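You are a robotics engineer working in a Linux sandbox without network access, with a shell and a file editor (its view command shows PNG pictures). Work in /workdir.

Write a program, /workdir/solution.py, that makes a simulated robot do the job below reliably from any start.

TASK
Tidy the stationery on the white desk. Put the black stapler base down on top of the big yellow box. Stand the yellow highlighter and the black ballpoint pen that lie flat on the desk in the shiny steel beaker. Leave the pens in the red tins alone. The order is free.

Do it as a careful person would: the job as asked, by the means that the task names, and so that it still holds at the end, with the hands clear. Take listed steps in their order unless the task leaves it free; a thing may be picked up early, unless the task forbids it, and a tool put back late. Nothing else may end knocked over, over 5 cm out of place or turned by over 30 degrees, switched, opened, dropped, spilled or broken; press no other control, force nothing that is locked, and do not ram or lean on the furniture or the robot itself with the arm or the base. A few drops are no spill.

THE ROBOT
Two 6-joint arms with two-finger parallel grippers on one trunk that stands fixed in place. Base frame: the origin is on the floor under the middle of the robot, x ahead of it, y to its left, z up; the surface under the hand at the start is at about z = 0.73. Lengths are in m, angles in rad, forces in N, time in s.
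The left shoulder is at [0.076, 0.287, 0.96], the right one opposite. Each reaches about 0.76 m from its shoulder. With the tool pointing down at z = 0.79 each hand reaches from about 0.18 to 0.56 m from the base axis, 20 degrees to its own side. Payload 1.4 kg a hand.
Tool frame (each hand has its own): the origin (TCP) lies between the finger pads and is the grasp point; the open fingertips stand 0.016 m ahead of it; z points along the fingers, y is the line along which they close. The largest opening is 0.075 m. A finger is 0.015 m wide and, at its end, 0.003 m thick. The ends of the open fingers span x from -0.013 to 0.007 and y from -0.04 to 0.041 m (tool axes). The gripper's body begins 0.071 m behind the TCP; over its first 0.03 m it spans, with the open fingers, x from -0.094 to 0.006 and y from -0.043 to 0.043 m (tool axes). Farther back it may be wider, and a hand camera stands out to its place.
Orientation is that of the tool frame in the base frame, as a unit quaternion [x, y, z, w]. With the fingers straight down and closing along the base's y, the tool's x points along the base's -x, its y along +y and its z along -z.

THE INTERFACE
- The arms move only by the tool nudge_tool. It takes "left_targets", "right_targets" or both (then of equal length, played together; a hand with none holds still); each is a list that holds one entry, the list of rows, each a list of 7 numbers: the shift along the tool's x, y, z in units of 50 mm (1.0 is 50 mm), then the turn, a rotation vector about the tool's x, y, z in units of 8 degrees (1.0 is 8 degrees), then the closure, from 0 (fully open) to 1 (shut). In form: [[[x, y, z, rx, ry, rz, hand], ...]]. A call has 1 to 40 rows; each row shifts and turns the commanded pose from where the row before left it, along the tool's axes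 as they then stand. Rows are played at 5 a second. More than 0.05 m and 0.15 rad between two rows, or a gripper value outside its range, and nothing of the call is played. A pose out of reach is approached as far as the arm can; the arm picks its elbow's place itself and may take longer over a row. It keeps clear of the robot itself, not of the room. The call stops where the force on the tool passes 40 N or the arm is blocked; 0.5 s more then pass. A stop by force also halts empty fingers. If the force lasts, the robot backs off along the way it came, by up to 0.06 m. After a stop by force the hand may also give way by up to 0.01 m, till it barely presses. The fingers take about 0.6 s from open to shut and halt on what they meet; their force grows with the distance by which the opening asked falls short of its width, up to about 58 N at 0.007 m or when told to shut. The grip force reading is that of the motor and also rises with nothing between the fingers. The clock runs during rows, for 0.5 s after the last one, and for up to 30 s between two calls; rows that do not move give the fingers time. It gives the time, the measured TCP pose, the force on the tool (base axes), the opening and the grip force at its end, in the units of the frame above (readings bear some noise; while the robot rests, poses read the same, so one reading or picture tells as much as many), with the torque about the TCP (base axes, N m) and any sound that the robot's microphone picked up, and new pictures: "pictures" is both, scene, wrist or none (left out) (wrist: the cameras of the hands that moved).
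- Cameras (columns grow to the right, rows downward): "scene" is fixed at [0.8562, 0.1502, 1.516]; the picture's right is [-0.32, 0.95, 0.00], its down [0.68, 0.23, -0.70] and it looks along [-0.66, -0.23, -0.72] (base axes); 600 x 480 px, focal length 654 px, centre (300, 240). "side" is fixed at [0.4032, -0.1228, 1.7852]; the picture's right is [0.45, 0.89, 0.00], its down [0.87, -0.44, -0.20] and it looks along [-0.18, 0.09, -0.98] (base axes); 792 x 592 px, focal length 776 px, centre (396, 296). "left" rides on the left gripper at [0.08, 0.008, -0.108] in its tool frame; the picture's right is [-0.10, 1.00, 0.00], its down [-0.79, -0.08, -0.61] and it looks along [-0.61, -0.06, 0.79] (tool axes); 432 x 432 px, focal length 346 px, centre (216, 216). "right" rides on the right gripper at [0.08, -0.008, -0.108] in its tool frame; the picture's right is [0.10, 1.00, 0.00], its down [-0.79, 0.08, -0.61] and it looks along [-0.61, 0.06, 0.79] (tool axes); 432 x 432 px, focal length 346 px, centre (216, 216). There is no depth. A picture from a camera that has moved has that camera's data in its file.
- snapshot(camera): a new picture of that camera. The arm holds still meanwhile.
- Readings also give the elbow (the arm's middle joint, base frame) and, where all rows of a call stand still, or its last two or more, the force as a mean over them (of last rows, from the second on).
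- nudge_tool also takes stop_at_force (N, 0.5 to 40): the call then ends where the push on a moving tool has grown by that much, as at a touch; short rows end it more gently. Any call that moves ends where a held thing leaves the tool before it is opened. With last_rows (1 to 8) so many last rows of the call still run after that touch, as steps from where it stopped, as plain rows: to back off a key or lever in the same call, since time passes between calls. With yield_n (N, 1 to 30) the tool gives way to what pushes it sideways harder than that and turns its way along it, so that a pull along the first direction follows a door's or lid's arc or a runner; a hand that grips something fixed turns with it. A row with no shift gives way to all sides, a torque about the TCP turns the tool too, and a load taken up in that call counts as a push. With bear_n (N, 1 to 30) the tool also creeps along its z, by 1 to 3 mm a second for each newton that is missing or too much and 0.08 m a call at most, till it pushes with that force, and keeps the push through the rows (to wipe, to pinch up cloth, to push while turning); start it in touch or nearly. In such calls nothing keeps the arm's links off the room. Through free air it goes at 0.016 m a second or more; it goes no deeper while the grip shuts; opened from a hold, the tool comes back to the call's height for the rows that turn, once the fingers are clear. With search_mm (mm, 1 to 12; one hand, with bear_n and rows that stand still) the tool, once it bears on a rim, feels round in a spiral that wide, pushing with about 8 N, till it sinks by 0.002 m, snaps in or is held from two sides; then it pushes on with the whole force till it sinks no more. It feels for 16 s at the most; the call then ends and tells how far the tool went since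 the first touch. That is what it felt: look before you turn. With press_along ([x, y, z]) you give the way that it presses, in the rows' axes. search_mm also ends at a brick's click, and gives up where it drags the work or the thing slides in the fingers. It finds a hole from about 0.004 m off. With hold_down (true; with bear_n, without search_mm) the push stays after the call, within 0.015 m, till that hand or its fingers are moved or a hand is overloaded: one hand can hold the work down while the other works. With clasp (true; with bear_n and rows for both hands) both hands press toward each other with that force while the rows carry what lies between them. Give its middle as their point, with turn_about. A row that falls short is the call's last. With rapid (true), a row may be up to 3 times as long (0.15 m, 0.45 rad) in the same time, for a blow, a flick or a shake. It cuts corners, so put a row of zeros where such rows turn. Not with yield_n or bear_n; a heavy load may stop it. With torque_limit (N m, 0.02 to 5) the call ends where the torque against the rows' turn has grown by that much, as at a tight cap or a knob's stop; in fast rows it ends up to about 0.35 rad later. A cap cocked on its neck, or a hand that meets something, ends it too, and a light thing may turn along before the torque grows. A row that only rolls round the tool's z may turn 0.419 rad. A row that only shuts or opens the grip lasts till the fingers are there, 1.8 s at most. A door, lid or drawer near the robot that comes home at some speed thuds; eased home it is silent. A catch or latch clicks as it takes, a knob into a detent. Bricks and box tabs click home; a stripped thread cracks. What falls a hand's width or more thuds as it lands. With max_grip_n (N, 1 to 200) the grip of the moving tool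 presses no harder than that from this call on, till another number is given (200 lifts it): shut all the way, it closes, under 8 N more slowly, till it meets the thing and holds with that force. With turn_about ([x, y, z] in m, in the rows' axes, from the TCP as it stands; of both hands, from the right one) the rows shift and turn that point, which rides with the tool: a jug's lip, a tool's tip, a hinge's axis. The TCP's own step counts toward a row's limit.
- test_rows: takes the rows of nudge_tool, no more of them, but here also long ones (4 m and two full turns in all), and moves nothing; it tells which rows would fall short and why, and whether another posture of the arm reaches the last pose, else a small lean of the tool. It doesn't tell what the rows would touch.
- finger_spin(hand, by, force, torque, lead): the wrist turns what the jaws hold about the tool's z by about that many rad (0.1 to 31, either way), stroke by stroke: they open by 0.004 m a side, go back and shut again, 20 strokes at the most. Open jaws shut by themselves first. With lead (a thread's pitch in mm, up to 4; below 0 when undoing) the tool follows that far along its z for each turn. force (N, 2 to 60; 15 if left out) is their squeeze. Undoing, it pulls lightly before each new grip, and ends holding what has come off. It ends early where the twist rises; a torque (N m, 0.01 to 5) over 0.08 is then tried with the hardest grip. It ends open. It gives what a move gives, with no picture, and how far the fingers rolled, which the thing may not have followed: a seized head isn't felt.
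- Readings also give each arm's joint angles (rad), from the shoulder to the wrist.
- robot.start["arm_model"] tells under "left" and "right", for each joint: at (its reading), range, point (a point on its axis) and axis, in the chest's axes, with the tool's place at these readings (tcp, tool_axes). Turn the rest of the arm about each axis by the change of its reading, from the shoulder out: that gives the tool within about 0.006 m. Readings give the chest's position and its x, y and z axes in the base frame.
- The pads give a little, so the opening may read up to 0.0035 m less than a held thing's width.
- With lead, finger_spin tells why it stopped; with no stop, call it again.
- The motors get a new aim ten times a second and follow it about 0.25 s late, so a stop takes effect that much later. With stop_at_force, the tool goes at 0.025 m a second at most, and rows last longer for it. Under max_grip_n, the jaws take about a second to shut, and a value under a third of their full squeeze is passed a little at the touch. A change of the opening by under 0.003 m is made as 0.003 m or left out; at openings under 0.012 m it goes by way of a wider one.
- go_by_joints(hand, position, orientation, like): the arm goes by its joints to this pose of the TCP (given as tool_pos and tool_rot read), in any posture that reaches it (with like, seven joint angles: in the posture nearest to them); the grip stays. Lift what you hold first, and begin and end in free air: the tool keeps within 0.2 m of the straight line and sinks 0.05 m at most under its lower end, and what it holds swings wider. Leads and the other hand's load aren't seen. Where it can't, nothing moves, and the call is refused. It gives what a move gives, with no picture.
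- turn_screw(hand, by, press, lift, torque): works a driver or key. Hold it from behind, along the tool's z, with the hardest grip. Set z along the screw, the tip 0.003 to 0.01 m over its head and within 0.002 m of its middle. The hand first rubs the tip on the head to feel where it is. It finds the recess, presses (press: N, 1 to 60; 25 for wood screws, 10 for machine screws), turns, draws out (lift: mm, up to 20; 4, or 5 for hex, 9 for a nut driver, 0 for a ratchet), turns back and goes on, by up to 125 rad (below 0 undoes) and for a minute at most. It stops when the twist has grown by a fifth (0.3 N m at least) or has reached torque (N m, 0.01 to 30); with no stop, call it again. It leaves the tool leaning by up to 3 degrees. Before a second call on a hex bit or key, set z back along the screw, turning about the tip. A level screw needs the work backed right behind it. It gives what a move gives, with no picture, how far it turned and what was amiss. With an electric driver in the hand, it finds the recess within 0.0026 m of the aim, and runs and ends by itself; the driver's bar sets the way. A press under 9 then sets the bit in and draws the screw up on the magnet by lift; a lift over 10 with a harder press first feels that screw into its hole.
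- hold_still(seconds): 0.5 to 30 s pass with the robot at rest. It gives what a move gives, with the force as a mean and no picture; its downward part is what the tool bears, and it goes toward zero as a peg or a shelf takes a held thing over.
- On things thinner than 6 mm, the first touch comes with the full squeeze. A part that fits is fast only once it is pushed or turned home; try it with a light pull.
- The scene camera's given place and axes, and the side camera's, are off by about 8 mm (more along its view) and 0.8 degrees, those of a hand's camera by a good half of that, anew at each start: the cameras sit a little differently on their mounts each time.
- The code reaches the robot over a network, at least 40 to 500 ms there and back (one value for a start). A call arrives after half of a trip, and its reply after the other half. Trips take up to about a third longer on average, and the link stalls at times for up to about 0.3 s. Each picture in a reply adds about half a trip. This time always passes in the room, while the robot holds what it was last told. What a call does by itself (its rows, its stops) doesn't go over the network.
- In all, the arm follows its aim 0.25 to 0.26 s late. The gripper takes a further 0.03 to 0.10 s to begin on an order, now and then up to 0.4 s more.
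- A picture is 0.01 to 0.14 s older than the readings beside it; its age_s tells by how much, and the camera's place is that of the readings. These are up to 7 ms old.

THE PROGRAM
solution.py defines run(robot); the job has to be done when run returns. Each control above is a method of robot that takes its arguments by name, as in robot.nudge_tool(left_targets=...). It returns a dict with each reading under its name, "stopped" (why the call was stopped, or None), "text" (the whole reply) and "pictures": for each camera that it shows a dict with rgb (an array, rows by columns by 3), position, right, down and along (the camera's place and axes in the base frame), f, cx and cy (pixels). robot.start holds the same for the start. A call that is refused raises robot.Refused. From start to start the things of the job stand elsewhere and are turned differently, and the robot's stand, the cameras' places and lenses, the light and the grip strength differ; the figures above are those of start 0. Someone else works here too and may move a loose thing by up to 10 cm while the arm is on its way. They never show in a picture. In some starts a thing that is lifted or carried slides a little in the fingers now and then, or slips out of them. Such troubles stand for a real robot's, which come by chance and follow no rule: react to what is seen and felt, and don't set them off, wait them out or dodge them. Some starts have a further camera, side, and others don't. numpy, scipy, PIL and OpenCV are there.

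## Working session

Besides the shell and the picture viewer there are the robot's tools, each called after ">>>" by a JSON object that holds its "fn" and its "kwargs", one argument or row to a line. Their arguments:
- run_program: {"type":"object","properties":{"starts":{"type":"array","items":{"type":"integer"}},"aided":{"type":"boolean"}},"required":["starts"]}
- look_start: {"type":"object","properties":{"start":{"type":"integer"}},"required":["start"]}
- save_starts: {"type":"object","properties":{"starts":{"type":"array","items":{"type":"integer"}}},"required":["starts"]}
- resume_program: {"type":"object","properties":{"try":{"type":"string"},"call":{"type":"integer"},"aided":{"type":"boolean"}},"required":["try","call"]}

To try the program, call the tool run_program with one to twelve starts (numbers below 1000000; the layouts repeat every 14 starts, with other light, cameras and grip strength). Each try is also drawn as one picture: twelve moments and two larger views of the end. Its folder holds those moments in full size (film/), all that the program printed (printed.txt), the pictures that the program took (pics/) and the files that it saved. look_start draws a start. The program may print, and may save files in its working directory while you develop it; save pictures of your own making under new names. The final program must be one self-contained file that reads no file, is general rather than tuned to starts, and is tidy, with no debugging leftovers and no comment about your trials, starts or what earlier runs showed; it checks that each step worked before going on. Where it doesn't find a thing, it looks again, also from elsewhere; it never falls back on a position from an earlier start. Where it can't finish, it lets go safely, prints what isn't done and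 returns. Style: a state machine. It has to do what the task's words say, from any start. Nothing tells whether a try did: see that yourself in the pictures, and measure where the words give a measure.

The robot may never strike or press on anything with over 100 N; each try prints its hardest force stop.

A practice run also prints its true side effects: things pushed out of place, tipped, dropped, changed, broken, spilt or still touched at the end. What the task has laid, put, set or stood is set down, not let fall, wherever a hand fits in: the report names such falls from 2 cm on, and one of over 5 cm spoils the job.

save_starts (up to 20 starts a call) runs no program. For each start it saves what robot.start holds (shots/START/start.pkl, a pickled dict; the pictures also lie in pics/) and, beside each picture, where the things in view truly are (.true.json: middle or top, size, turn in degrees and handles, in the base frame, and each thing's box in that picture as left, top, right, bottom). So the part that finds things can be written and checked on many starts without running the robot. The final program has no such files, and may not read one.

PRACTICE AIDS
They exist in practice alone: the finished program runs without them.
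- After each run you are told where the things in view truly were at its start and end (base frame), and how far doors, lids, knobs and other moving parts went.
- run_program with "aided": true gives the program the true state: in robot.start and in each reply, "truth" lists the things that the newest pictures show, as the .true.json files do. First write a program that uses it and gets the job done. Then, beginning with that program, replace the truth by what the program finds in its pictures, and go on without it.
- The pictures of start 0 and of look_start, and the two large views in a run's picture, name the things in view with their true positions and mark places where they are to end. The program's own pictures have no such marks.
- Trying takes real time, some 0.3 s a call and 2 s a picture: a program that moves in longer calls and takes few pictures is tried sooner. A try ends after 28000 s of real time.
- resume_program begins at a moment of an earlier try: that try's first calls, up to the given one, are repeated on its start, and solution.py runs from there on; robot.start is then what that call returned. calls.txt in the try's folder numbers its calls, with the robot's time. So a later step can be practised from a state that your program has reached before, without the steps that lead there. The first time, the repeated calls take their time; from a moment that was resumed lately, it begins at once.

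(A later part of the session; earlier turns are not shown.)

```bash
cd /workdir && sed -n 1,560p solution.py
```

```text
"""Tidy the desk: the stapler onto the yellow box, both loose pens into the steel beaker.

The program surveys the desk, calibrates its arms and cameras on the things that it sees, and
then runs a state machine that picks, carries, sets down and checks one thing after the other.
Lengths are in m, angles in rad, and places in the robot's base frame unless said otherwise.
"""
from collections import Counter
from contextlib import suppress
from dataclasses import dataclass
from functools import lru_cache
from itertools import product
from typing import NamedTuple

import cv2
import numpy as np
from scipy.interpolate import interp1d
from scipy.sparse.csgraph import dijkstra
from scipy.spatial.transform import Rotation, Slerp

# ---------------------------------------------------------------------------- geometry

DESK = 0.73
UP = np.array([0.0, 0.0, 1.0])
DEGREE = np.pi / 180


def about_x(angle):
    c, s = np.cos(angle), np.sin(angle)
    return np.array([[1, 0, 0], [0, c, -s], [0, s, c]])


def about_y(angle):
    c, s = np.cos(angle), np.sin(angle)
    return np.array([[c, 0, s], [0, 1, 0], [-s, 0, c]])


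def about_z(angle):
    c, s = np.cos(angle), np.sin(angle)
    return np.array([[c, -s, 0], [s, c, 0], [0, 0, 1]])


def about(vector):
    return cv2.Rodrigues(np.asarray(vector, float))[0]


def turn_of(axes):
    return Rotation.from_matrix(axes).as_rotvec()


def heading(vector):
    return np.arctan2(vector[1], vector[0])


def length(vector):
    return np.linalg.norm(vector, axis=-1)


class Pose(NamedTuple):
    """A frame: its origin and its axes (as columns) in the frame above it."""
    at: np.ndarray
    axes: np.ndarray

    def outer(self, points):
        return points @ self.axes.T + self.at

    def inner(self, points):
        return (points - self.at) @ self.axes

    def then(self, other):
        return Pose(self.outer(other.at), self.axes @ other.axes)

    def inverse(self):
        return Pose(-self.at @ self.axes, self.axes.T)

    def shifted(self, shift):
        return Pose(self.at + shift, self.axes)

    def slid(self, step):
        """Moved over the desk by (x, y, turn about the vertical)."""
        return Pose(self.at + [step[0], step[1], 0], about_z(step[2]) @ self.axes)


def block(xs, ys, zs):
    return np.array(list(product(xs, ys, zs)), float)


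def ring(radius, height, count=48):
    angles = np.linspace(0, 2 * np.pi, count, endpoint=False)
    return np.c_[radius * np.cos(angles), radius * np.sin(angles), np.full(count, height)]


def tube(*sections):
    """Points of a body along x, from oval sections (x, half width, half height, middle z)."""
    circle = ring(1, 0, 16)
    return np.vstack([np.c_[np.full(16, x), circle[:, 0] * wide, z + circle[:, 1] * high]
                      for x, wide, high, z in sections])


def solve(errors, start, spread, tolerance, rounds=4, trust=1.0):
    """Robust least squares for unknowns that lie about `spread` from zero."""
    guess = np.array(start, float)
    for _ in range(rounds):
        now = errors(guess)
        slope = np.stack([(errors(guess + step) - now) / 1e-3 for step in np.diag(spread * 1e-3)], 1)
        weighted = slope.T * trust / (tolerance ** 2 + now ** 2)
        guess -= spread * np.linalg.solve(weighted @ slope + np.eye(len(guess)),
                                          weighted @ now + guess / spread)
    return guess


# ---------------------------------------------------------------------------- the things

@dataclass(frozen=True, eq=False)
class Thing:
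    """A thing of the job. Its frame lies in its middle, x along it and z up as it stands."""
    name: str
    tone: str
    size: np.ndarray
    points: np.ndarray

    @property
    def ends(self):
        return np.outer([-0.5, 0.5], [self.size[0], 0, 0])

    def lying(self, x, y, yaw, floor=DESK):
        return Pose(np.array([x, y, floor + self.size[2] / 2]), about_z(yaw))


def pen_shape(*sections):
    return tube(*[(x, radius, radius, 0) for x, radius in sections])


BOX = Thing('yellow box', 'yellow', np.array([0.16, 0.1, 0.05]),
            block((-0.0794, 0.0794), (-0.0495, 0.0495), (-0.025, 0.0245)))
STAPLER = Thing('stapler', 'dark', np.array([0.15, 0.038, 0.056]), np.vstack([
    *[block((-x, x), (-y, y), (-0.028, -0.021))
      for x, y in ((0.074, 0.0085), (0.071, 0.015), (0.0645, 0.018))],
    tube((-0.069, 0.008, 0.0055, 0.0175), (-0.062, 0.0165, 0.0115, 0.02), (-0.03, 0.019, 0.013, 0.02),
         (0.021, 0.0187, 0.013, 0.014), (0.067, 0.0174, 0.012, 0.004), (0.073, 0.012, 0.009, 0.0))]))
BEAKER = Thing('beaker', 'dark', np.array([0.076, 0.076, 0.11]), ring(0.038, 0.0555))
HIGHLIGHTER = Thing('highlighter', 'yellow', np.array([0.115, 0.017, 0.017]),
                    pen_shape((-0.0566, 0.0028), (-0.0444, 0.0074), (0.056, 0.0086)))
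BALLPOINT = Thing('ballpoint pen', 'dark', np.array([0.14, 0.009, 0.01]),
                  pen_shape((-0.069, 0.0015), (-0.056, 0.004), (0.0, 0.0045), (0.069, 0.0043)))
BOX_TOP = DESK + BOX.size[2]
BEAKER_FLOOR, BEAKER_RIM = DESK + 0.005, DESK + BEAKER.size[2]
PENS = HIGHLIGHTER, BALLPOINT
THINGS = {thing.name: thing for thing in (BOX, STAPLER, BEAKER, HIGHLIGHTER, BALLPOINT)}


# ---------------------------------------------------------------------------- the arms

FULL_OPENING = 0.075
FINGERS_DOWN = np.diag([-1.0, 1.0, -1.0])
TOOL_IN_WRIST = np.array([[0, 0, 1.0], [0, 1, 0], [-1, 0, 0]])
TCP_FROM_WRIST = np.array([0.0441, 0, 0.1663])
SHOULDER_OUT, UPPER_ARM, FOREARM, WRIST = 0.02, 0.264, np.array([0.245, 0, 0.06]), 0.074
LONGEST_SPAN = 0.509
FINGER = np.vstack([block((-0.013, 0.007), (0, 0.003), (0.016,)),
                    block((-0.03, 0.006), (0, 0.008), (-0.01,)),
                    block((-0.092, 0.006), (0, 0.027), (-0.058, -0.075))])
PALM = block((-0.094, 0.006), (-0.043, 0.043), (-0.071, -0.095))
HAND_CAMERA = np.array([0.087, 0, -0.118])

# What may be amiss with an arm: its joints' zeros, its place, its camera's place and aim.
ARM_SPREAD = np.r_[np.array([0.6, 0.6, 0.8, 3.5, 3.5, 3.5]) * DEGREE, [0.006] * 3,
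                   [0.007] * 3, [0.3 * DEGREE] * 3]


def fingers(opening):
    """The corners of both fingers in the tool frame."""
    return [(FINGER + [0, opening / 2, 0]) * [1, side, 1] for side in (1, -1)]


class Arm:
    """An arm's kinematics, both as its motors read and as corrected by the calibration."""

    def __init__(self, name, start):
        model = start['arm_model'][name]
        self.name = name
        self.side = 1 if name == 'left' else -1
        self.base = np.r_[model['point'][0][:2], 0] + start['chest position']
        self.low, self.high = np.delete(model['range'], 2, 0).T
        self.usual = self.read_joints(Pose(self.base + [0.34, -0.1 * self.side, -0.14], FINGERS_DOWN))
        self.calibrate(np.zeros(len(ARM_SPREAD)))

    def calibrate(self, faults):
        """Takes on the faults; the arm's own place is off by faults[6:9] in its usual posture."""
        self.faults = faults
        self.zeros = faults[:6]
        self.shift = (faults[6:9] + self.read_pose(self.usual).at
                      - self.read_pose(self.usual + self.zeros).at)

    def chain(self, joints):
        """The tool's pose, and the shoulder, elbow, forearm's end, wrist and wrist motor."""
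        swing = about_z(-self.side * joints[0])
        pitch = joints[1] + joints[2] - np.pi / 2
        hand = swing @ about_y(pitch + joints[3])
        shoulder = self.base + swing[:, 0] * SHOULDER_OUT
        elbow = shoulder + swing @ about_y(joints[1])[:, 2] * UPPER_ARM
        cuff = elbow + swing @ about_y(pitch) @ FOREARM
        wrist = cuff + hand[:, 0] * WRIST
        axes = (hand @ about_z(self.side * (joints[4] - np.pi / 2))
                @ about_x(-self.side * joints[5]) @ TOOL_IN_WRIST)
        return (Pose(wrist + axes @ TCP_FROM_WRIST, axes),
                np.array([shoulder, elbow, cuff, wrist, wrist + hand[:, 2] * 0.065]))

    def read_pose(self, joints):
        return self.chain(joints)[0]

    def read_joints(self, pose):
        """The joint angles (elbow up) at which the motors read this pose, or None."""
        wrist = pose.at - pose.axes @ TCP_FROM_WRIST - self.base
        swing = heading(wrist)
        hand = about_z(-swing) @ pose.axes @ TOOL_IN_WRIST.T
        pitch = np.arctan2(-hand[2, 0], hand[0, 0])
        out = np.hypot(*wrist[:2]) - SHOULDER_OUT - WRIST * np.cos(pitch)
        up = wrist[2] + WRIST * np.sin(pitch)
        span, forearm = np.hypot(out, up), np.hypot(FOREARM[0], FOREARM[2])
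        if not 0.1 < span < UPPER_ARM + forearm:
            return None
        lean = np.arctan2(out, up) - np.arccos(
            (UPPER_ARM ** 2 + span ** 2 - forearm ** 2) / (2 * UPPER_ARM * span))
        slope = (np.arctan2(UPPER_ARM * np.cos(lean) - up, out - UPPER_ARM * np.sin(lean))
                 + np.arctan2(FOREARM[2], FOREARM[0]))
        return np.array([-self.side * swing, lean, slope - lean + np.pi / 2, pitch - slope,
                         self.side * np.arcsin(np.clip(hand[1, 0], -1, 1)) + np.pi / 2,
                         -self.side * np.arctan2(-hand[1, 2], hand[1, 1])])

    def pose(self, joints):
        """Where the tool truly is at these readings."""
        return self.read_pose(joints + self.zeros).shifted(self.shift)

    def joints(self, pose):
        """The readings at which the tool truly has this pose, or None."""
        joints = self.read_joints(pose.shifted(-self.shift))
        return None if joints is None else joints - self.zeros

    def lifted(self, joints, height):
        """The posture with the tool this much higher, and drawn in as far as the arm is too short."""
        tool, (shoulder, _, cuff, *_) = self.chain(joints)
        level, rise = (cuff - shoulder) * [1, 1, 0], cuff[2] - shoulder[2] + height
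        spare = np.sqrt(max(max(LONGEST_SPAN, length(cuff - shoulder)) ** 2 - rise ** 2, 0)) / length(level)
        return self.read_joints(tool.shifted(UP * height + level * min(0, spare - 1)))

    def leeway(self, joints):
        """How far the posture is from a joint's end and from the stretched elbow."""
        if joints is None:
            return -1.0
        return min(np.min(joints - self.low), np.min(self.high - joints), joints[2] - 0.45)

    def body(self, joints):
        """The tool's true pose, and the arm as capsules (one end, other end, radius)."""
        tool, knots = self.chain(joints + self.zeros)
        tool = tool.shifted(self.shift)
        shoulder, elbow, cuff, wrist, motor = knots + self.shift
        barrel, camera = tool.outer(np.array([[-0.044, 0, -0.1], HAND_CAMERA]))
        return tool, [(shoulder, elbow, 0.05), (elbow, cuff, 0.055), (cuff, motor, 0.04),
                      (wrist, motor, 0.04), (wrist, barrel, 0.035), (barrel, camera, 0.019)]


# ---------------------------------------------------------------------------- seeing

FIXED_SPREAD = np.r_[[0.008] * 3, [0.6 * DEGREE] * 3]
CELL = 0.002
GRID = np.stack(np.meshgrid(np.arange(0.08, 0.84, CELL), np.arange(-0.6, 0.64, CELL),
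                            indexing='ij'), -1)
WITHIN_REACH = (abs(GRID[..., 0] - 0.46) < 0.26) & (abs(GRID[..., 1] - 0.02) < 0.5)


def ramp(values, zero, one):
    return np.clip((values - zero) / (one - zero), 0, 1)


def sample(image, pixels):
    xs, ys = np.moveaxis(pixels.astype(np.float32), -1, 0)
    return cv2.remap(image, xs, ys, cv2.INTER_LINEAR).reshape(xs.shape)


def cell_of(points):
    cells = np.round((points[..., :2] - GRID[0, 0]) / CELL).astype(int)
    return tuple(np.moveaxis(np.clip(cells, 0, np.array(GRID.shape[:2]) - 1), -1, 0))


class Camera(NamedTuple):
    frame: Pose
    focal: float
    middle: np.ndarray

    def depth(self, points):
        return self.frame.inner(points)[..., 2]

    def project(self, points):
        local = self.frame.inner(points)
        return local[..., :2] / np.maximum(local[..., 2:], 0.01) * self.focal + self.middle


class Rig:
    """The calibration of both arms and of the fixed cameras."""

    def __init__(self, start):
        self.arms = {name: Arm(name, start) for name in ('left', 'right')}
        self.fixed = {name: np.zeros(6) for name in start['pictures'] if name not in self.arms}

    def faults(self, name):
        return self.arms[name].faults if name in self.arms else self.fixed[name]

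    def spread(self, name):
        return ARM_SPREAD if name in self.arms else FIXED_SPREAD

    def calibrate(self, name, faults):
        if name in self.arms:
            self.arms[name].calibrate(faults)
        else:
            self.fixed[name] = faults


class View:
    """A picture, with the arms' postures and openings at the time."""

    def __init__(self, rig, name, picture, postures):
        self.rig, self.name, self.postures = rig, name, postures
        axes = np.array([picture[key] for key in ('right', 'down', 'along')]).T
        self.given = Pose(np.array(picture['position']), Rotation.from_matrix(axes).as_matrix())
        if name in rig.arms:
            self.given = rig.arms[name].read_pose(postures[name][0]).inverse().then(self.given)
        self.lens = picture['f'], np.array([picture['cx'], picture['cy']]) - 0.5
        rgb = cv2.GaussianBlur(np.asarray(picture['rgb'], np.float32), (0, 0), 0.6)
        red, green, blue = cv2.split(rgb)
        self.grey = (red + green + blue) / 3
        self.tones = {'yellow': (red + green) / 2 - blue, 'dark': -self.grey}
        self.yellow = ramp((np.minimum(red, green) - blue) / (np.maximum(red, green) + 15), 0.25, 0.4)
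        self.coloured = ramp(np.ptp(rgb, axis=2) / (rgb.max(2) + 15), 0.22, 0.32)
        self.refresh()

    def mounted(self):
        """The calibrated camera in its tool's frame or, if it is fixed, in the base frame."""
        faults = self.rig.faults(self.name)[-6:]
        return Camera(Pose(self.given.at + faults[:3], about(faults[3:]) @ self.given.axes), *self.lens)

    def aimed(self):
        camera = self.mounted()
        if self.name not in self.rig.arms:
            return camera
        tool = self.rig.arms[self.name].pose(self.postures[self.name][0])
        return camera._replace(frame=tool.then(camera.frame))

    def refresh(self):
        """Brings the camera and the mask of what the robot hides up to the calibration."""
        self.camera = self.aimed()
        self.clear = np.ones(self.grey.shape, np.float32)
        for name, (joints, opening) in self.postures.items():
            tool, capsules = self.rig.arms[name].body(joints)
            for part in (*fingers(opening), PALM):
                self.cover(self.clear, tool.outer(part), 0.003 if name == self.name else 0.01)
            if name != self.name:
                for one, other, radius in capsules:
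                    self.cover(self.clear, np.array([one, other]), radius + 0.005)
        pixels = self.camera.project(np.dstack([GRID[::4, ::4], np.full(GRID[::4, ::4].shape[:2], DESK)]))
        bright = sample(cv2.blur(self.grey, (5, 5)) * self.clear, pixels)
        bright = cv2.erode(cv2.dilate(bright, np.ones((15, 15))), np.ones((9, 9)))
        self.desk_grey = cv2.resize(bright, GRID.shape[1::-1]) + 10

    def cover(self, mask, points, margin):
        """Clears the mask over the hull of these points, widened by the margin."""
        points = points[self.camera.depth(points) > 0.02]
        if len(points):
            rim = ring(margin, 0, 8) @ self.camera.frame.axes.T
            pixels = self.camera.project((points[:, None] + rim).reshape(-1, 3))
            cv2.fillConvexPoly(mask, cv2.convexHull(np.round(pixels).astype(np.int32)), 0)

    def without(self, bodies):
        """The mask of what neither the robot nor these bodies (sets of points) hide."""
        mask = self.clear.copy()
        for points in bodies:
            self.cover(mask, points, 0.003)
        return mask

    def plan(self, height, mask):
        """The picture laid on a level plane: maps of seen, dark, yellow and other than desk."""
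        pixels = self.camera.project(np.dstack([GRID, np.full(GRID.shape[:2], height)]))
        seen = (sample(mask, pixels) > 0.99).astype(np.float32)
        coloured = sample(self.coloured, pixels)
        dark = ramp(sample(self.grey, pixels) / self.desk_grey, 0.7, 0.5) * (1 - coloured) * seen
        return {'seen': seen, 'dark': dark, 'yellow': sample(self.yellow, pixels),
                'other': np.maximum(dark, coloured)}


def bulk(thing, pose):
    """The points of all that a thing hides."""
    foot = ring(0.028, -0.055) if thing is BEAKER else thing.points[:0]
    return pose.outer(np.vstack([thing.points, foot]))


def stencil(thing):
    """Groups of level points: those that show the thing, and those that show what is round it."""
    if thing is BEAKER:
        return ([half[:, :2] for half in np.split(ring(0.033, 0, 32), 2)],
                [half[:, :2] for half in np.split(ring(0.042, 0, 32), 2)])
    long, wide = thing.size[:2] / 2
    across = np.linspace(-1, 1, 3) * max(wide - 0.007, 0.001)
    along = np.linspace(-1, 1, 18) * (long - 0.007)
    inside = [block(part, across, [0])[:, :2] for part in np.split(along, 3)]
    beside, beyond = wide + (0.02 if thing is STAPLER else 0.01), long + 0.015
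    around = [block(along, [beside], [0]), block(along, [-beside], [0]),
              block([-beyond, beyond], [-beside, 0, beside], [0])]
    return inside, [group[:, :2] for group in around]


def spot(thing, view, mask, floor=DESK, where=WITHIN_REACH):
    """The likeliest poses of a thing in one picture, each with a score of up to 1."""
    heights = {BEAKER.name: [0.11], BOX.name: [0.005, 0.045], STAPLER.name: [0.003, 0.04]}.get(
        thing.name, [thing.size[2] / 2])
    plans = [view.plan(floor + height, mask) for height in heights]
    maps = {key: np.min([plan[key] for plan in plans], 0) for key in plans[0]}
    if thing is STAPLER:
        maps['dark'] = cv2.morphologyEx(maps['dark'], cv2.MORPH_CLOSE, np.ones((7, 7)))
    own = 'other' if thing is BEAKER else thing.tone
    foreign = 'other' if thing is BALLPOINT and floor == DESK else own
    seen = maps['seen']
    match, apart = seen * (2 * maps[own] - 1), seen * (1 - 2 * maps[foreign])
    cells = np.flatnonzero(where & WITHIN_REACH & (seen > 0 if thing is BEAKER else match > 0))
    if not len(cells):
        return []
    inside, around = stencil(thing)
    yaws = np.arange(0, np.pi, 5 * DEGREE) if thing is not BEAKER else np.arange(4) * np.pi / 4
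    scores = []
    for yaw in yaws:
        parts = []
        for evidence, groups in ((match, inside), (apart, around)):
            for group in groups:
                steps = np.round(group @ about_z(yaw)[:2, :2].T / CELL).astype(int) @ [GRID.shape[1], 1]
                parts.append(evidence.ravel()[steps[:, None] + cells].mean(0))
        scores.append(0.7 * np.mean(parts, 0) + 0.3 * np.min(parts, 0))
    best, yaw = np.max(scores, 0), yaws[np.argmax(scores, 0)]
    places = GRID.reshape(-1, 2)[cells]
    found = []
    while len(found) < 3 and best.max() > 0.15:
        k = best.argmax()
        found.append((best[k], thing.lying(*places[k], yaw[k], floor)))
        best[length(places - places[k]) < 0.04] = -1
    return found


class Outline(NamedTuple):
    """Points of a thing's outline, and for each the line in the picture on which it was seen."""
    points: np.ndarray
    normals: np.ndarray
    offsets: np.ndarray
    in_sight: float
    found: float

    def errors(self, camera, pose):
        return np.sum(camera.project(pose.outer(self.points)) * self.normals, 1) - self.offsets


def trace(thing, pose, view, mask, reach, count=72):
    """Looks for the thing's edge across its expected outline, up to `reach` to either side."""
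    camera = view.camera
    if camera.depth(pose.outer(thing.points)).min() < 0.03:
        return Outline(np.zeros((0, 3)), np.zeros((0, 2)), np.zeros(0), 0, 0)
    corners = camera.project(pose.outer(thing.points))
    hull = cv2.convexHull(corners.astype(np.float32), returnPoints=False)[:, 0]
    ahead = np.roll(hull, -1)
    sides = corners[ahead] - corners[hull]
    normals = sides[:, ::-1] * [1, -1] / length(sides)[:, None]
    bends = np.arccos(np.clip(np.sum(np.roll(normals, 1, 0) * np.roll(normals, -1, 0), 1), -1, 1))
    shares = length(sides) / length(sides).sum() + 0.02 * bends
    marks = np.interp((np.arange(count) + 0.5) / count, np.r_[0, shares.cumsum()] / shares.sum(),
                      np.arange(len(hull) + 1))
    side, part = marks.astype(int), marks[:, None] % 1
    points = thing.points[hull[side]] * (1 - part) + thing.points[ahead[side]] * part
    normals, pixels = normals[side], camera.project(pose.outer(points))

    span = max(2, int(reach * camera.focal / camera.depth(pose.at)))
    steps = np.arange(-span - 2, span + 3)
    probes = pixels[:, None] + normals[:, None] * steps[:, None]
    tone, grey, clear = (sample(image, probes) for image in (view.tones[thing.tone], view.grey, mask))
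    fall = tone[:, :-2] - tone[:, 2:]
    clear = (clear[:, :-2] > 0.99) & (clear[:, 2:] > 0.99)
    strong = clear & (fall > 0.14 * (grey[:, 2:] + 20))
    peaks = strong[:, 1:-1] & (fall[:, 1:-1] >= fall[:, :-2]) & (fall[:, 1:-1] > fall[:, 2:])
    merit = peaks * fall[:, 1:-1] * np.exp(-(steps[2:-2] / span) ** 2)
    rows = np.flatnonzero(merit.max(1) > 0)
    k = merit[rows].argmax(1) + 1
    before, peak, after = (fall[rows, k + step] for step in (-1, 0, 1))
    edge = steps[k + 1] + 0.5 * (before - after) / (before + after - 2 * peak)
    return Outline(points[rows], normals[rows], np.sum(pixels[rows] * normals[rows], 1) + edge,
                   clear[:, span + 1].mean(), np.sum(abs(edge) < 0.6 * span + 0.5) / count)


class Fit(NamedTuple):
    pose: Pose
    in_sight: float
    found: float

    @property
    def quality(self):
        return self.found / (self.in_sight + 0.05)

    @property
    def evidence(self):
        return self.found - 0.5 * self.in_sight

    @property
    def sure(self):
        return self.quality > np.interp(self.in_sight, (2, 4), (0.68, 0.56)) and self.in_sight > 0.35

    @property
    def refuted(self):
        return self.quality < 0.5 and self.in_sight > 0.6


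def rate(thing, pose, sights):
    """How well the pictures show a thing at this pose; `sights` pairs views with masks."""
    outlines = [trace(thing, pose, view, mask, 0.003) for view, mask in sights]
    return Fit(pose, sum(line.in_sight for line in outlines), sum(line.found for line in outlines))


def fit(thing, pose, sights, move=Pose.slid, spread=(0.02, 0.02, 0.3), drift=lambda view, step: 0):
    """Moves a thing till its outline fits the pictures; in each it may seem shifted by `drift`."""
    def errors(trial):
        moved = move(pose, trial)
        return np.concatenate([line.errors(view.camera, moved.shifted(drift(view, trial)))
                               for view, line in outlines])

    step = np.zeros(len(spread))
    for reach in (0.01, 0.006, 0.003):
        outlines = [(view, trace(thing, move(pose, step).shifted(drift(view, step)), view, mask, reach))
                    for view, mask in sights]
        step = solve(errors, step, np.array(spread), reach * 250, rounds=3)
    pose = move(pose, step)
    parts = [rate(thing, pose.shifted(drift(view, step)), [(view, mask)]) for view, mask in sights]
    return Fit(pose, sum(part.in_sight for part in parts), sum(part.found for part in parts))


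def fit_either_way(thing, pose, sights):
    """Like fit, also trying the thing turned end for end."""
    turns = (0,) if thing is BOX or thing is BEAKER else (0, np.pi)
    return max((fit(thing, pose.slid([0, 0, turn]), sights) for turn in turns),
               key=lambda result: result.found)


# ---------------------------------------------------------------------------- calibrating

FINGERTIPS = np.array([[0.0051, side * 0.0397, 0.0143] for side in (1, -1)])


def see_fingertips(views):
    """The pixels at which these pictures of one hand's camera show its open fingertips."""
    camera = Camera(views[0].given, *views[0].lens)
    mean = np.mean([np.minimum(view.grey / np.percentile(view.grey[:200], 75), 1) for view in views], 0)
    tips = []
    for finger in fingers(FULL_OPENING):
        tip = camera.project(finger[[2, 3]].mean(0))
        corner = np.round(tip).astype(int) - [20, 10]
        wedge = np.full((40, 40), 255, np.uint8)
        outline = np.round((camera.project(finger[:8]) - corner) * 16).astype(np.int32)
        cv2.fillConvexPoly(wedge, cv2.convexHull(outline), 0, cv2.LINE_AA, 4)
        near = cv2.getRectSubPix(mean.astype(np.float32), (140, 140), tuple(corner + 19.5))
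```

```bash
cd /workdir && sed -n 560,1130p solution.py
```

```text
        near = cv2.getRectSubPix(mean.astype(np.float32), (140, 140), tuple(corner + 19.5))
        match = cv2.matchTemplate(near, wedge.astype(np.float32), cv2.TM_CCOEFF_NORMED)
        best = cv2.minMaxLoc(cv2.resize(match, None, fx=5, fy=5, interpolation=cv2.INTER_CUBIC))[3]
        tips.append(tip + (np.array(best) - 2) / 5 - 50)
    return np.array(tips)


def agreeing(thing, sights, floor=DESK, where=WITHIN_REACH, least=1.0):
    """Looks for a thing in each picture. Gives the finds that agree best: (worth, view, pose)."""
    finds = []
    for view, mask in sights:
        for score, pose in spot(thing, view, mask, floor, where):
            result = fit_either_way(thing, pose, [(view, mask)])
            finds.append((score + result.quality, view, result.pose))
    finds.sort(key=lambda find: -find[0])
    groups = [[]]
    for _, _, middle in finds:
        group = {}
        for worth, view, pose in finds:
            parallel = thing is BEAKER or abs(pose.axes[:, 0] @ middle.axes[:, 0]) > 0.95
            if worth > least and parallel and length(pose.at - middle.at) < 0.07:
                group.setdefault(view, (worth, view, pose))
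        groups.append(list(group.values()))
    return max(groups, key=lambda group: sum((worth - least) ** 2 for worth, _, _ in group[:4]))


def adjust(rig, poses, outlines, tips, tolerance):
    """Calibrates the rig and moves the things till all outlines and fingertips fit."""
    parts = [*rig.arms, *rig.fixed]
    spreads = [rig.spread(part) for part in parts] + [np.array([0.05, 0.05, 0.3])] * len(poses)
    cuts = np.cumsum([len(spread) for spread in spreads])[:-1]
    views = list(dict.fromkeys(view for view, _, _ in outlines))

    def apply(guess):
        values = np.split(guess, cuts)
        for part, faults in zip(parts, values):
            rig.calibrate(part, faults)
        return {name: pose.slid(step) for (name, pose), step in zip(poses.items(), values[len(parts):])}

    def errors(guess):
        moved = apply(guess)
        cameras = {view: view.aimed() for view in views}
        return np.concatenate(
            [line.errors(cameras[view], moved[name]) for view, name, line in outlines]
            + [np.tile((view.mounted().project(FINGERTIPS) - seen).ravel(), 20) for view, seen in tips])

    start = np.concatenate([rig.faults(part) for part in parts] + [np.zeros(3 * len(poses))])
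    return apply(solve(errors, start, np.concatenate(spreads), tolerance, rounds=3, trust=0.05))


def sights_of(thing, views, poses, below=DESK):
    """The views, each masked where the robot or other things, but those below, may hide this one."""
    others = [bulk(THINGS[name], pose) for name, pose in poses.items()
              if name != thing.name and not (name == BOX.name and below >= BOX_TOP)]
    return [(view, view.without(others)) for view in views]


def calibrate(rig, views):
    """Finds the things in the survey's pictures and calibrates the rig on them."""
    poses, outlines = {}, []
    for name, thing in THINGS.items():
        sights = dict(sights_of(thing, views, {}))
        group = agreeing(thing, list(sights.items()))
        if group:
            poses[name] = group[0][2]
        for _, view, pose in group:
            if pose.axes[:, 0] @ poses[name].axes[:, 0] < 0:
                pose = fit(thing, pose.slid([0, 0, np.pi]), [(view, sights[view])]).pose
            if thing is BEAKER:
                pose = Pose(pose.at, poses[name].axes)
            outlines.append((view, name, trace(thing, pose, view, sights[view], 0.003)))
    tips = []
    for hand in rig.arms:
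        own = [view for view in views if view.name == hand]
        tips.append((own[0], see_fingertips(own)))
    for tolerance in (30, 8, 2):
        poses = adjust(rig, poses, outlines, tips, tolerance)
    for reach in (0.006, 0.003):
        for view in views:
            view.refresh()
        outlines = []
        for name in poses:
            sights = sights_of(THINGS[name], views, poses)
            poses[name] = fit_either_way(THINGS[name], poses[name], sights).pose
            outlines += [(view, name, trace(THINGS[name], poses[name], view, mask, reach))
                         for view, mask in sights]
        poses = adjust(rig, poses, outlines, tips, 1)
    for view in views:
        view.refresh()
    return poses


# ---------------------------------------------------------------------------- finding again

def disc(radius, height, step):
    return np.vstack([ring(r, height, max(1, round(2 * np.pi * r / step)))
                      for r in np.arange(0, radius + 1e-6, step)])


MOUTH, FLOOR = disc(0.033, BEAKER_RIM, 0.003), disc(0.021, BEAKER_FLOOR, 0.007)


def over(box):
    """The cells of the grid that lie over the box."""
    return np.all(abs((GRID - box.at[:2]) @ box.axes[:2, :2]) < BOX.size[:2] / 2, -1)


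def on_side(pose, side):
    """The stapler rolled over onto one of its sides."""
    return Pose(pose.at - UP * (STAPLER.size[2] - STAPLER.size[1]) / 2, pose.axes @ about_x(side * np.pi / 2))


def fallen(thing, pose):
    """Whether the stapler lies on its side."""
    return thing is STAPLER and pose.axes[2, 2] < 0.65


def refit(thing, pose, views, poses):
    """Fits a thing near the pose where it is expected."""
    return fit(thing, pose, sights_of(thing, views, poses, below=pose.at[2]))


def fit_tumbled(pose, sights):
    """The best fit for the stapler near a level pose, if it leans on something or has rolled over."""
    def move(start, step):
        return Pose(start.at + step[:3], about(step[3:]) @ start.axes)

    tumbles = []
    for side in (1, -1):
        tumbles += [Pose(UP * 0.03, about_y(side * 0.45)), Pose(UP * 0.01, about_x(side * 0.7))]
        tumbles += [on_side(Pose(np.array([0, aside, 0]), np.eye(3)), side) for aside in (-0.02, 0, 0.02)]
    level = STAPLER.lying(*pose.at[:2], heading(pose.axes[:, 0]))
    guesses = [level.slid([0, 0, turn]).then(tumble) for turn, tumble in product((0, np.pi), tumbles)]
    for keep in (6, 3, 1):
        fits = [fit(STAPLER, guess, sights, move, [0.02] * 3 + [0.3] * 3) for guess in guesses]
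        fits.sort(key=lambda result: -result.evidence)
        guesses = [result.pose for result in fits[:keep]]
    return fits[0]


def locate(thing, views, poses, bare):
    """A sure fit for a thing on the bare part of the desk or on the box; else that at its known place."""
    known = refit(thing, poses[thing.name], views, poses) if thing.name in poses else None
    results = [known] if known else []
    floors = [(DESK, bare)]
    if thing in (STAPLER, BALLPOINT) and BOX.name in poses:
        floors.append((BOX_TOP, over(poses[BOX.name])))
    for floor, where in floors:
        sights = sights_of(thing, views, poses, below=floor)
        for _, _, pose in agreeing(thing, sights, floor, where)[:2]:
            guesses = [pose, on_side(pose, 1), on_side(pose, -1)] if thing is STAPLER else [pose]
            fits = [fit_either_way(thing, guess, sights) for guess in guesses]
            results += [one for one in fits if where[cell_of(one.pose.outer(thing.points))].mean() > 0.6]
    if thing is STAPLER and len(views) > 5 and not any(result.sure for result in results):
        sights = sights_of(thing, views, poses, below=BOX_TOP)
        for _, _, pose in agreeing(thing, sights, DESK + 0.025, bare, least=0.6)[:2]:
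            results.append(fit_tumbled(pose, sights))
    best = max(results, key=lambda result: result.evidence, default=None)
    return best if best and best.sure else known


def lit_top(view, tops):
    """For each of these places, how well the view shows the highlighter's lit end there."""
    face = view.camera.project(tops[:, None] + np.vstack([ring(0.0015, 0, 6), ring(0.006, 0, 6)]))
    shine = np.mean((sample(view.tones[HIGHLIGHTER.tone], face) * sample(view.clear, face)).clip(0) ** 2, 1)
    return shine / max(shine.max(), 60 ** 2)


def dark_end(view, beaker, tops, ways):
    """For each of these tops and directions, how well the view shows a dark end beyond the rim."""
    eye, project = view.camera.frame.at, view.camera.project
    shaft = tops[:, None] - ways[:, None] * np.linspace(0.003, 0.03, 10)[:, None]
    across = np.cross(ways, (tops - eye) / length(tops - eye)[:, None])
    broadside = length(across)[:, None] + 1e-6
    middle, *sides = (sample(view.grey, project(shaft + (aside * across / broadside)[:, None]))
                      for aside in (0, 0.008, -0.008))
    beyond = sample(view.grey, project(tops + ways * 0.006 / broadside))
    crossing = shaft + (eye - shaft) * (BEAKER_RIM - shaft[..., 2:]) / (eye[2] - shaft[..., 2:])
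    seen = (length(crossing[..., :2] - beaker.at[:2]) > 0.04) * sample(view.clear, project(shaft))
    stripe = np.mean(seen * broadside * ramp(middle / (np.minimum(*sides) + 1), 0.75, 0.5), 1)
    return 1.5 * stripe * ramp(middle[:, 2] / (beyond + 1), 0.8, 0.6)


def find_standing(pen, beaker, views):
    """The pose of a pen that the views show standing in the beaker, or None."""
    mouths, feet = (np.array(points) for points in zip(*product(MOUTH, FLOOR)))
    ways = (mouths - feet) / length(mouths - feet)[:, None]
    propped = length(mouths[:, :2]) > 0.034 - pen.size[1] * 0.7
    oddness = length(feet[:, :2] - mouths[:, :2] * np.where(propped, -0.2, 1)[:, None])
    tops = beaker.at * [1, 1, 0] + feet + ways * pen.size[0]
    scores = np.array([lit_top(view, tops) if pen is HIGHLIGHTER else dark_end(view, beaker, tops, ways)
                       for view in views])
    best = np.argmax(scores.mean(0) - 4 * oddness * (pen is HIGHLIGHTER))
    if scores[:, best].max() < 0.5:
        return None
    way = ways[best]
    return Pose(tops[best] - way * pen.size[0] / 2, about_z(heading(way)) @ about_y(-np.arcsin(way[2])))


def pinched(held):
    """A thing's pose in the tool frame once the closing fingers have lined it up between them."""
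    across = held.axes[:, 1 + abs(held.axes[1, 1:]).argmax()]
    return Pose(held.at * [1, 0, 1], about(np.cross(across, [0, np.sign(across[1]), 0])) @ held.axes)


def fit_held(thing, tool, held, views):
    """Where a held thing sits in the tool frame, now that it may have slid between the fingers.

    The first view is the hand's own and has to agree; in the others the whole hand may be a little off.
    """
    def slide(pose, step):
        moved = Pose(np.array([step[0], 0, step[1]]), about_y(step[2]))
        return tool.then(moved).then(tool.inverse()).then(pose)

    def settle(start, shift, turn):
        return fit(thing, slide(tool.then(held), start), sights, slide, [shift, shift, turn] + [0.0015] * 3,
                   lambda view, step: step[3:] * (view is not views[0]))

    def credible(other):
        new, old = (rate(thing, result.pose, sights[:1]).evidence for result in (other, same))
        gripped = np.all(abs(other.pose.inner(tool.at)) < thing.size / 2 + [0.005, 0.01, 0.02])
        return other.sure and gripped and new > old - 0.03

    sights = [(view, view.clear) for view in views]
    same = settle((0, 0, 0), 0.004, 0.05)
    depths = (0.003, 0.022) if thing is STAPLER else (0.003,)
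    starts = product((-0.015, 0, 0.015), depths, np.linspace(-1.2, 1.2, 17))
    best = max(filter(credible, (settle(start, 0.01, 0.1) for start in starts)),
               key=lambda result: result.evidence, default=same)
    if best.evidence > same.evidence + 0.12 + 4 * length(best.pose.at - same.pose.at):
        return tool.inverse().then(best.pose)
    return tool.inverse().then(same.pose) if same.sure else held


# ---------------------------------------------------------------------------- planning

PEN_INSET = 0.017
PEN_OPENING = 0.034
PEN_RELEASE = 0.012
SNUG = 0.018
PEN_HOVER, STAPLER_HOVER = 0.03, 0.068
SLIDE = {STAPLER: 0.04, HIGHLIGHTER: 0.006, BALLPOINT: 0.006}
HOVER = 0.08 * UP
LEVEL, LEVELS = 0.018, 11          # the heights by which a path may be lifted
CLEARANCE = 0.035
FAR_LIMIT = 0.71
WORST_COST, RELAY_COST = 25, 3
BETWEEN_HANDS = np.array([0.36, 0.03])
WELL_SEEN = np.array([-0.045, 0, 0.14])
TRUNK = Pose(np.array([0, 0, 0.88]), np.eye(3)), np.array([0.33, 0.9, 0.09])


def goal_of(thing):
    return BOX if thing is STAPLER else BEAKER


def from_block(pose, size, points):
    """How far the points are outside a block; below zero inside it."""
    beyond = abs(pose.inner(points)) - size / 2
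    return length(np.maximum(beyond, 0)) + np.minimum(beyond.max(1), 0)


def from_beaker(pose, points):
    """How far the points are from the beaker's wall, inside or outside it."""
    wall = np.interp(points[:, 2], [DESK, BEAKER_RIM], [0.028, 0.037])
    return np.hypot(length(points[:, :2] - pose.at[:2]) - wall,
                    np.maximum(points[:, 2] - BEAKER_RIM, 0)) - 0.001


def balls_along(one, other, radius, count):
    return np.c_[np.linspace(one, other, count), np.full(count, radius)]


def carried(pose, balls):
    return np.c_[pose.outer(balls[:, :3]), balls[:, 3]]


@lru_cache
def gripper_balls(opening):
    """The gripper as balls (x, y, z, radius) in the tool frame."""
    levels = np.r_[0.016:-0.076:-0.007]
    back, thick = (np.interp(levels, [-0.058, -0.01, 0.016], values)
                   for values in ([-0.092, -0.03, -0.013], [0.02, 0.008, 0.003]))
    finger = np.vstack([block(np.linspace(x, 0.007, int(-x / 0.012) + 2), (0, y), (z,))
                        for x, y, z in zip(back, thick, levels)]) + [0, opening / 2, 0]
    points = np.vstack([finger, finger * [1, -1, 1]])
    palm = block(np.linspace(-0.079, -0.009, 4), np.linspace(-0.035, 0.035, 4), [-0.086])
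    camera = block([-0.01, 0.01], [-0.015, 0.015], [-0.01, 0.01]) + HAND_CAMERA
    return np.vstack([np.c_[part, np.full(len(part), radius)]
                      for part, radius in ((points, 0), (palm, 0.018), (camera, 0.014))])


def thing_balls(thing):
    """A thing as balls in its own frame."""
    if thing is STAPLER:
        return np.vstack([balls_along([-0.06, 0, z], [0.06, 0, z], 0.02, 7) for z in (-0.009, 0.011)])
    end = [(thing.size[0] - thing.size[1]) / 2, 0, 0]
    return balls_along(np.negative(end), end, thing.size[1] / 2, 14)


def arm_balls(arm, joints, opening):
    tool, capsules = arm.body(joints)
    return np.vstack([carried(tool, gripper_balls(round(opening, 3))),
                      *[balls_along(*capsule, 4) for capsule in capsules[1:]]])


def shortfall(value, wanted):
    """A cost that begins where the value falls below the wanted one and is 4 at zero."""
    return 4 * max(0, 1 - value / wanted) ** 2


class Desk:
    """What is known of the desk: the things' poses, what lies in the way, and which grasps failed."""

    def __init__(self, poses, views):
        self.poses, self.failures = poses, []
        bodies = [bulk(THINGS[name], pose) for name, pose in poses.items()]
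        plans = [view.plan(DESK + 0.005, view.without(bodies)) for view in views]
        seen = sum(plan['seen'] for plan in plans)
        bare = sum(plan['seen'] * (1 - plan['other']) for plan in plans)
        taken = (bare < 0.4 * seen).astype(np.uint8)
        taken = cv2.morphologyEx(taken, cv2.MORPH_CLOSE, np.ones((7, 7)))
        off_desk = (taken[:, abs(GRID[0, :, 1]) < 0.25].mean(1) > 0.6) & (GRID[:, 0, 0] < 0.45)
        edge = np.flatnonzero(off_desk).max(initial=0)
        places = np.c_[GRID.reshape(-1, 2), np.full(taken.size, DESK)]
        shaded = np.zeros(taken.shape, bool)
        for name, pose in poses.items():
            shaded |= from_block(pose, THINGS[name].size, places).reshape(taken.shape) < 0.022
        taken[:edge + 6] = 0
        _, blobs = cv2.connectedComponents(cv2.morphologyEx(taken, cv2.MORPH_OPEN, np.ones((3, 3))))
        solid = np.bincount(blobs.ravel(), (np.where(shaded, -0.5, 1) * (blobs > 0)).ravel()) > 20
        taken = solid[blobs].astype(np.uint8)
        self.gap = CELL * cv2.distanceTransform(1 - taken, cv2.DIST_L2, 5)
        depth = CELL * cv2.distanceTransform(taken, cv2.DIST_L2, 5)
        self.clutter = DESK + np.minimum(0.04, 0.017 + 0.6 * depth)
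        self.bare = self.gap > 0.01
        self.bare[:edge] = False

    def note(self, thing, pose):
        """Notes where a thing is now, with what it holds, and gives how far its ends have moved."""
        before = self.poses.get(thing.name, pose)
        if thing is BEAKER:
            pose = Pose(pose.at, before.axes)
        elif pose.axes[:, 0] @ before.axes[:, 0] < 0:
            pose = pose.slid([0, 0, np.pi])
        for other in (STAPLER, *PENS):
            if goal_of(other) is thing and self.done(other):
                self.poses[other.name] = pose.then(before.inverse()).then(self.poses[other.name])
        self.poses[thing.name] = pose
        return length(pose.outer(thing.ends) - before.outer(thing.ends)).max()

    def done(self, thing):
        """Whether a pen stands in the beaker, or the stapler on its base on the box."""
        pose, goal = self.poses.get(thing.name), self.poses.get(goal_of(thing).name)
        if pose is None or goal is None:
            return False
        if thing in PENS:
            return abs(pose.axes[2, 0]) > 0.7 and length(pose.at[:2] - goal.at[:2]) < 0.03
        overhang = abs(goal.inner(pose.outer(thing.ends))) - BOX.size / 2
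        return pose.axes[2, 2] > 0.97 and pose.at[2] > BOX_TOP and overhang[:, :2].max() < 0.012

    def doubt(self, arm, tool):
        """A cost for a grasp that is like those that failed."""
        return sum(4 * np.exp(-(length(other.at - tool.at) / 0.03) ** 2
                              - (length(turn_of(other.axes.T @ tool.axes)) / 0.5) ** 2)
                   for who, other in self.failures if who is arm)

    def room(self, balls, ignore=()):
        """The least distance between these balls and anything on or round the desk."""
        points, cells = balls[:, :3], cell_of(balls)
        gaps = [np.maximum(self.gap[cells], points[:, 2] - self.clutter[cells]),
                points[:, 2] - DESK + 0.015, FAR_LIMIT - points[:, 0], from_block(*TRUNK, points)]
        for name, pose in self.poses.items():
            if name not in ignore:
                gaps.append(from_beaker(pose, points) if name == BEAKER.name
                            else from_block(pose, THINGS[name].size, points))
        return np.min(np.min(gaps, 0) - balls[:, 3])


class Stop(NamedTuple):
    """Where a tool takes or leaves a thing, the shift to where it hovers, and how wide it opens."""
    cost: float
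    tool: Pose
    away: np.ndarray
    opening: float

    @property
    def hover(self):
        return self.tool.shifted(self.away)


def reach_cost(arm, *tools):
    """What it costs to reach these poses; infinite where the arm can't."""
    leeway = min(arm.leeway(arm.joints(tool)) for tool in tools)
    return shortfall(leeway, 0.2) if leeway > 0.02 else np.inf


def stapler_grasps(pose):
    """Ways to take the stapler by its sides or, if it lies on one of them, near its hinge."""
    snug = STAPLER.size[1] + SNUG
    for turn, tilt in product((0, np.pi), range(-30, 31, 10)):
        frame = about_z(heading(pose.axes[:, 0]) + turn)
        pitched = about_y(tilt * DEGREE) @ FINGERS_DOWN
        if fallen(STAPLER, pose):
            at = pose.outer(np.array([0.045, 0, -0.004])) + UP * 0.008
            yield Stop((tilt / 15) ** 2, Pose(at, frame @ pitched), HOVER, FULL_OPENING)
            continue
        for roll, along in product(range(-14, 15, 7), (0, -0.015, 0.015, -0.04, 0.04)):
            cost = (tilt / 25) ** 2 + (roll / 7) ** 2 + abs(along) / 0.012
            axes = frame @ about_x(roll * DEGREE) @ pitched
            middle = np.array([along + 0.003, 0, 0.004])
            yield Stop(cost, Pose(pose.outer(middle), axes), HOVER, FULL_OPENING)
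            for shift in block([0], (0, -0.007, 0.007), (0, 0.01)):
                at = pose.outer(middle + shift)
                yield Stop(cost + 1.5 + 200 * length(shift), Pose(at, axes), HOVER, snug)


def pen_grasps(thing, pose):
    """Ways to take a pen near one end, fingertips on the desk."""
    tips = np.vstack([finger[:4] for finger in fingers(thing.size[1])])
    floor = pose.at[2] - thing.size[2] / 2
    for end, side, tilt, roll in product((1, -1), (1, -1), (0, 9, 18, 27, 35), range(-21, 22, 7)):
        if side == 1 and tilt > 30:
            continue
        frame = about_z(heading(-end * pose.axes[:, 0])) @ about_x(roll * DEGREE)
        axes = frame @ about_y(-tilt * DEGREE) @ np.diag([side, -side, -1])
        offsets = tips @ axes.T
        pinch = np.average(offsets, 0, np.exp(-offsets[:, 2] / 0.005)) @ frame[:, 0]
        inset = PEN_INSET + (0.008 if end < 0 else 0)
        at = pose.at - frame[:, 0] * (thing.size[0] / 2 - inset + pinch)
        at += frame[:, 2] * (floor - at[2] - offsets[:, 2].min()) / frame[2, 2]
        cost = (roll / 12) ** 2 + (tilt / 45) ** 2 + 0.3 * (side < 0) + 0.5 * (end < 0)
        yield Stop(cost, Pose(at, axes), HOVER, PEN_OPENING)


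def stapler_stops(desk, held):
    """Ways to stand the held stapler on the middle of the box."""
    box = desk.poses[BOX.name]
    for turn, skew in product((0, np.pi), (0, -15, 15, -30, 30)):
        goal = STAPLER.lying(*box.at[:2], heading(box.axes[:, 0]) + turn + skew * DEGREE, BOX_TOP)
        yield Stop((skew / 15) ** 2, goal.then(held.inverse()), UP * STAPLER_HOVER, FULL_OPENING)


def pen_stops(desk, thing, held):
    """Ways to hold a pen, its long end first, just above the beaker's floor."""
    down = held.axes[:, 0] * np.sign(held.at @ held.axes[:, 0])
    foot = held.at + down * thing.size[0] / 2
    across = np.cross(down, [0, 1, 0])
    across /= length(across)
    in_tool = np.c_[down, np.cross(across, down), across]
    middle = desk.poses[BEAKER.name].at
    shared = any(desk.done(pen) for pen in PENS if pen is not thing)
    asides = [(0, 0), *ring(0.014 if shared else 0.006, 0, 8 if shared else 4)[:, :2]]
    for azimuth, lean in product(range(0, 360, 15), (-15, -8, 0, 8, 15)):
        frame = about_z(azimuth * DEGREE) @ about_y((90 - lean) * DEGREE)
        axes = frame @ in_tool.T
        if axes[2, 2] > 0.01 - down[2]:
            continue
        for gap, aside in product((0.006, 0.012, 0.018, 0.026, 0.036), asides):
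            place = np.r_[middle[:2] + aside + frame[:2, 0] * 0.04, BEAKER_FLOOR + gap]
            yield Stop((gap / 0.016) ** 2, Pose(place - axes @ foot, axes),
                       UP * (BEAKER_RIM + PEN_HOVER - place[2]), thing.size[1] + PEN_RELEASE)


def berth_stop(thing, held, berth):
    """The way to lay a held thing down at this pose; a finger under it leaves downward."""
    tool = berth.then(held.inverse())
    away = -0.06 * tool.axes[:, 2] - 0.03 * UP * tool.axes[2, 1] ** 2
    return Stop(0, tool, away, abs(held.axes[1]) @ thing.size + SNUG)


def way_in(desk, arm, thing, held, stop):
    """The stop with its hovering place moved to where the pen's foot has most room to enter."""
    ends = stop.tool.then(held).outer(thing.ends)
    foot = ends[ends[:, 2].argmin()]
    choices = [(-1, stop)]
    for mouth in disc(0.027, BEAKER_RIM, 0.0045) + desk.poses[BEAKER.name].at * [1, 1, 0]:
        aside = (mouth - foot) * [1, 1, 0]
        other = stop._replace(away=stop.away + aside)
        if reach_cost(arm, other.hover) < np.inf:
            room = desk.room(balls_along(mouth + UP * 0.02, mouth, thing.size[1] / 2, 4), [thing.name])
            choices.append((min(room, 0.02) - 0.25 * length(aside), other))
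    return max(choices, key=lambda choice: choice[0])[1]


def plan_release(desk, arm, thing, held, joints, limit, berth=None):
    """The best stop at which to let go of a held thing, at its goal or else at the berth; or None."""
    if berth:
        stops = [berth_stop(thing, held, berth)]
    else:
        stops = stapler_stops(desk, held) if thing is STAPLER else pen_stops(desk, thing, held)
    best = None
    for stop in sorted(stops, key=lambda stop: stop.cost):
        if stop.cost >= limit:
            break
        cost = stop.cost + reach_cost(arm, stop.tool, stop.hover)
        if cost >= limit:
            continue
        there = arm.joints(stop.tool)
        cost += 0.15 * length(there - joints)
        if thing in PENS and cost < limit:
            balls = carried(stop.tool.then(held), thing_balls(thing))
            cost += shortfall(desk.room(balls, [thing.name]), 0.012)
        if cost < limit:
            cost += 2 * shortfall(desk.room(arm_balls(arm, there, stop.opening), [thing.name]), 0.012)
        if cost < limit:
            best, limit = stop._replace(cost=cost), cost
    return best


class Plan(NamedTuple):
    """The arm and the grasp for a thing, and its berth on the way if it can't go straight to its goal."""
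    cost: float
    arm: Arm
    grasp: Stop
    berth: Pose | None


def plan_grasp(desk, arms, thing, pose, berth=None):
    """The best plan for taking a thing from this pose to its goal or to the berth, or None."""
    if fallen(thing, pose) and not berth:
        return None
    choices = []
    for arm, grasp in product(arms, stapler_grasps(pose) if thing is STAPLER else pen_grasps(thing, pose)):
        cost = grasp.cost + reach_cost(arm, grasp.tool, grasp.hover)
        for tool, opening in ((grasp.tool, grasp.opening), (grasp.hover, FULL_OPENING)):
            if cost < WORST_COST:
                room = desk.room(arm_balls(arm, arm.joints(tool), opening), [thing.name])
                cost += 2 * shortfall(room, 0.014)
        choices.append((cost + desk.doubt(arm, grasp.tool), arm, grasp))
    best, least, tried = None, WORST_COST, []
    for cost, arm, grasp in sorted(choices, key=lambda choice: choice[0]):
        if cost >= least:
            break
        held = pinched(grasp.tool.inverse().then(pose))
        if any(arm is other and np.allclose(held.axes[:, 0], way, atol=0.01)
               and length(held.at - at) < 0.008 for other, at, way in tried):
            continue
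        tried.append((arm, held.at, held.axes[:, 0]))
        release = plan_release(desk, arm, thing, held, arm.joints(grasp.tool), least - cost, berth)
        if release:
            least = cost + release.cost
            best = Plan(least, arm, grasp, berth)
    return best


def free_places(desk, thing):
    """For each direction, the thing's pose on a free part of the desk between the hands."""
    for yaw in np.arange(0, 2 * np.pi, 30 * DEGREE):
        choices = []
        for shift in disc(0.21, 0, 0.035):
            place = thing.lying(*(BETWEEN_HANDS + shift[:2]), yaw)
            balls = carried(place, thing_balls(thing))
            room = desk.room(carried(place.shifted(UP * 0.03), thing_balls(thing)), [thing.name])
            if room > 0.025 and desk.bare[cell_of(balls)].all():
                choices.append((length(shift) - 5 * room, place))
        if choices:
            yield min(choices, key=lambda choice: choice[0])[1]


def ledges(box, side):
    """Poses that all but right the fallen stapler on the box, a finger under its overhanging hinge end."""
    lean = Pose(UP * 0.004, about_x(side * 13 * DEGREE))
    for quarter, aside, skew in product(range(4), (0, -1, 1), (0, -20, 20)):
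        deep, wide = np.roll(BOX.size[:2] / 2, quarter)
        edge = box.outer(about_z(quarter * np.pi / 2) @ [deep, aside * (wide - 0.04), 0])
        yaw = heading(box.axes[:, 0]) + quarter * np.pi / 2 + skew * DEGREE
        yield STAPLER.lying(*(edge - 0.023 * about_z(yaw)[:, 0])[:2], yaw, BOX_TOP).then(lean)


def plan_relay(desk, arms, thing, pose, further=True):
```

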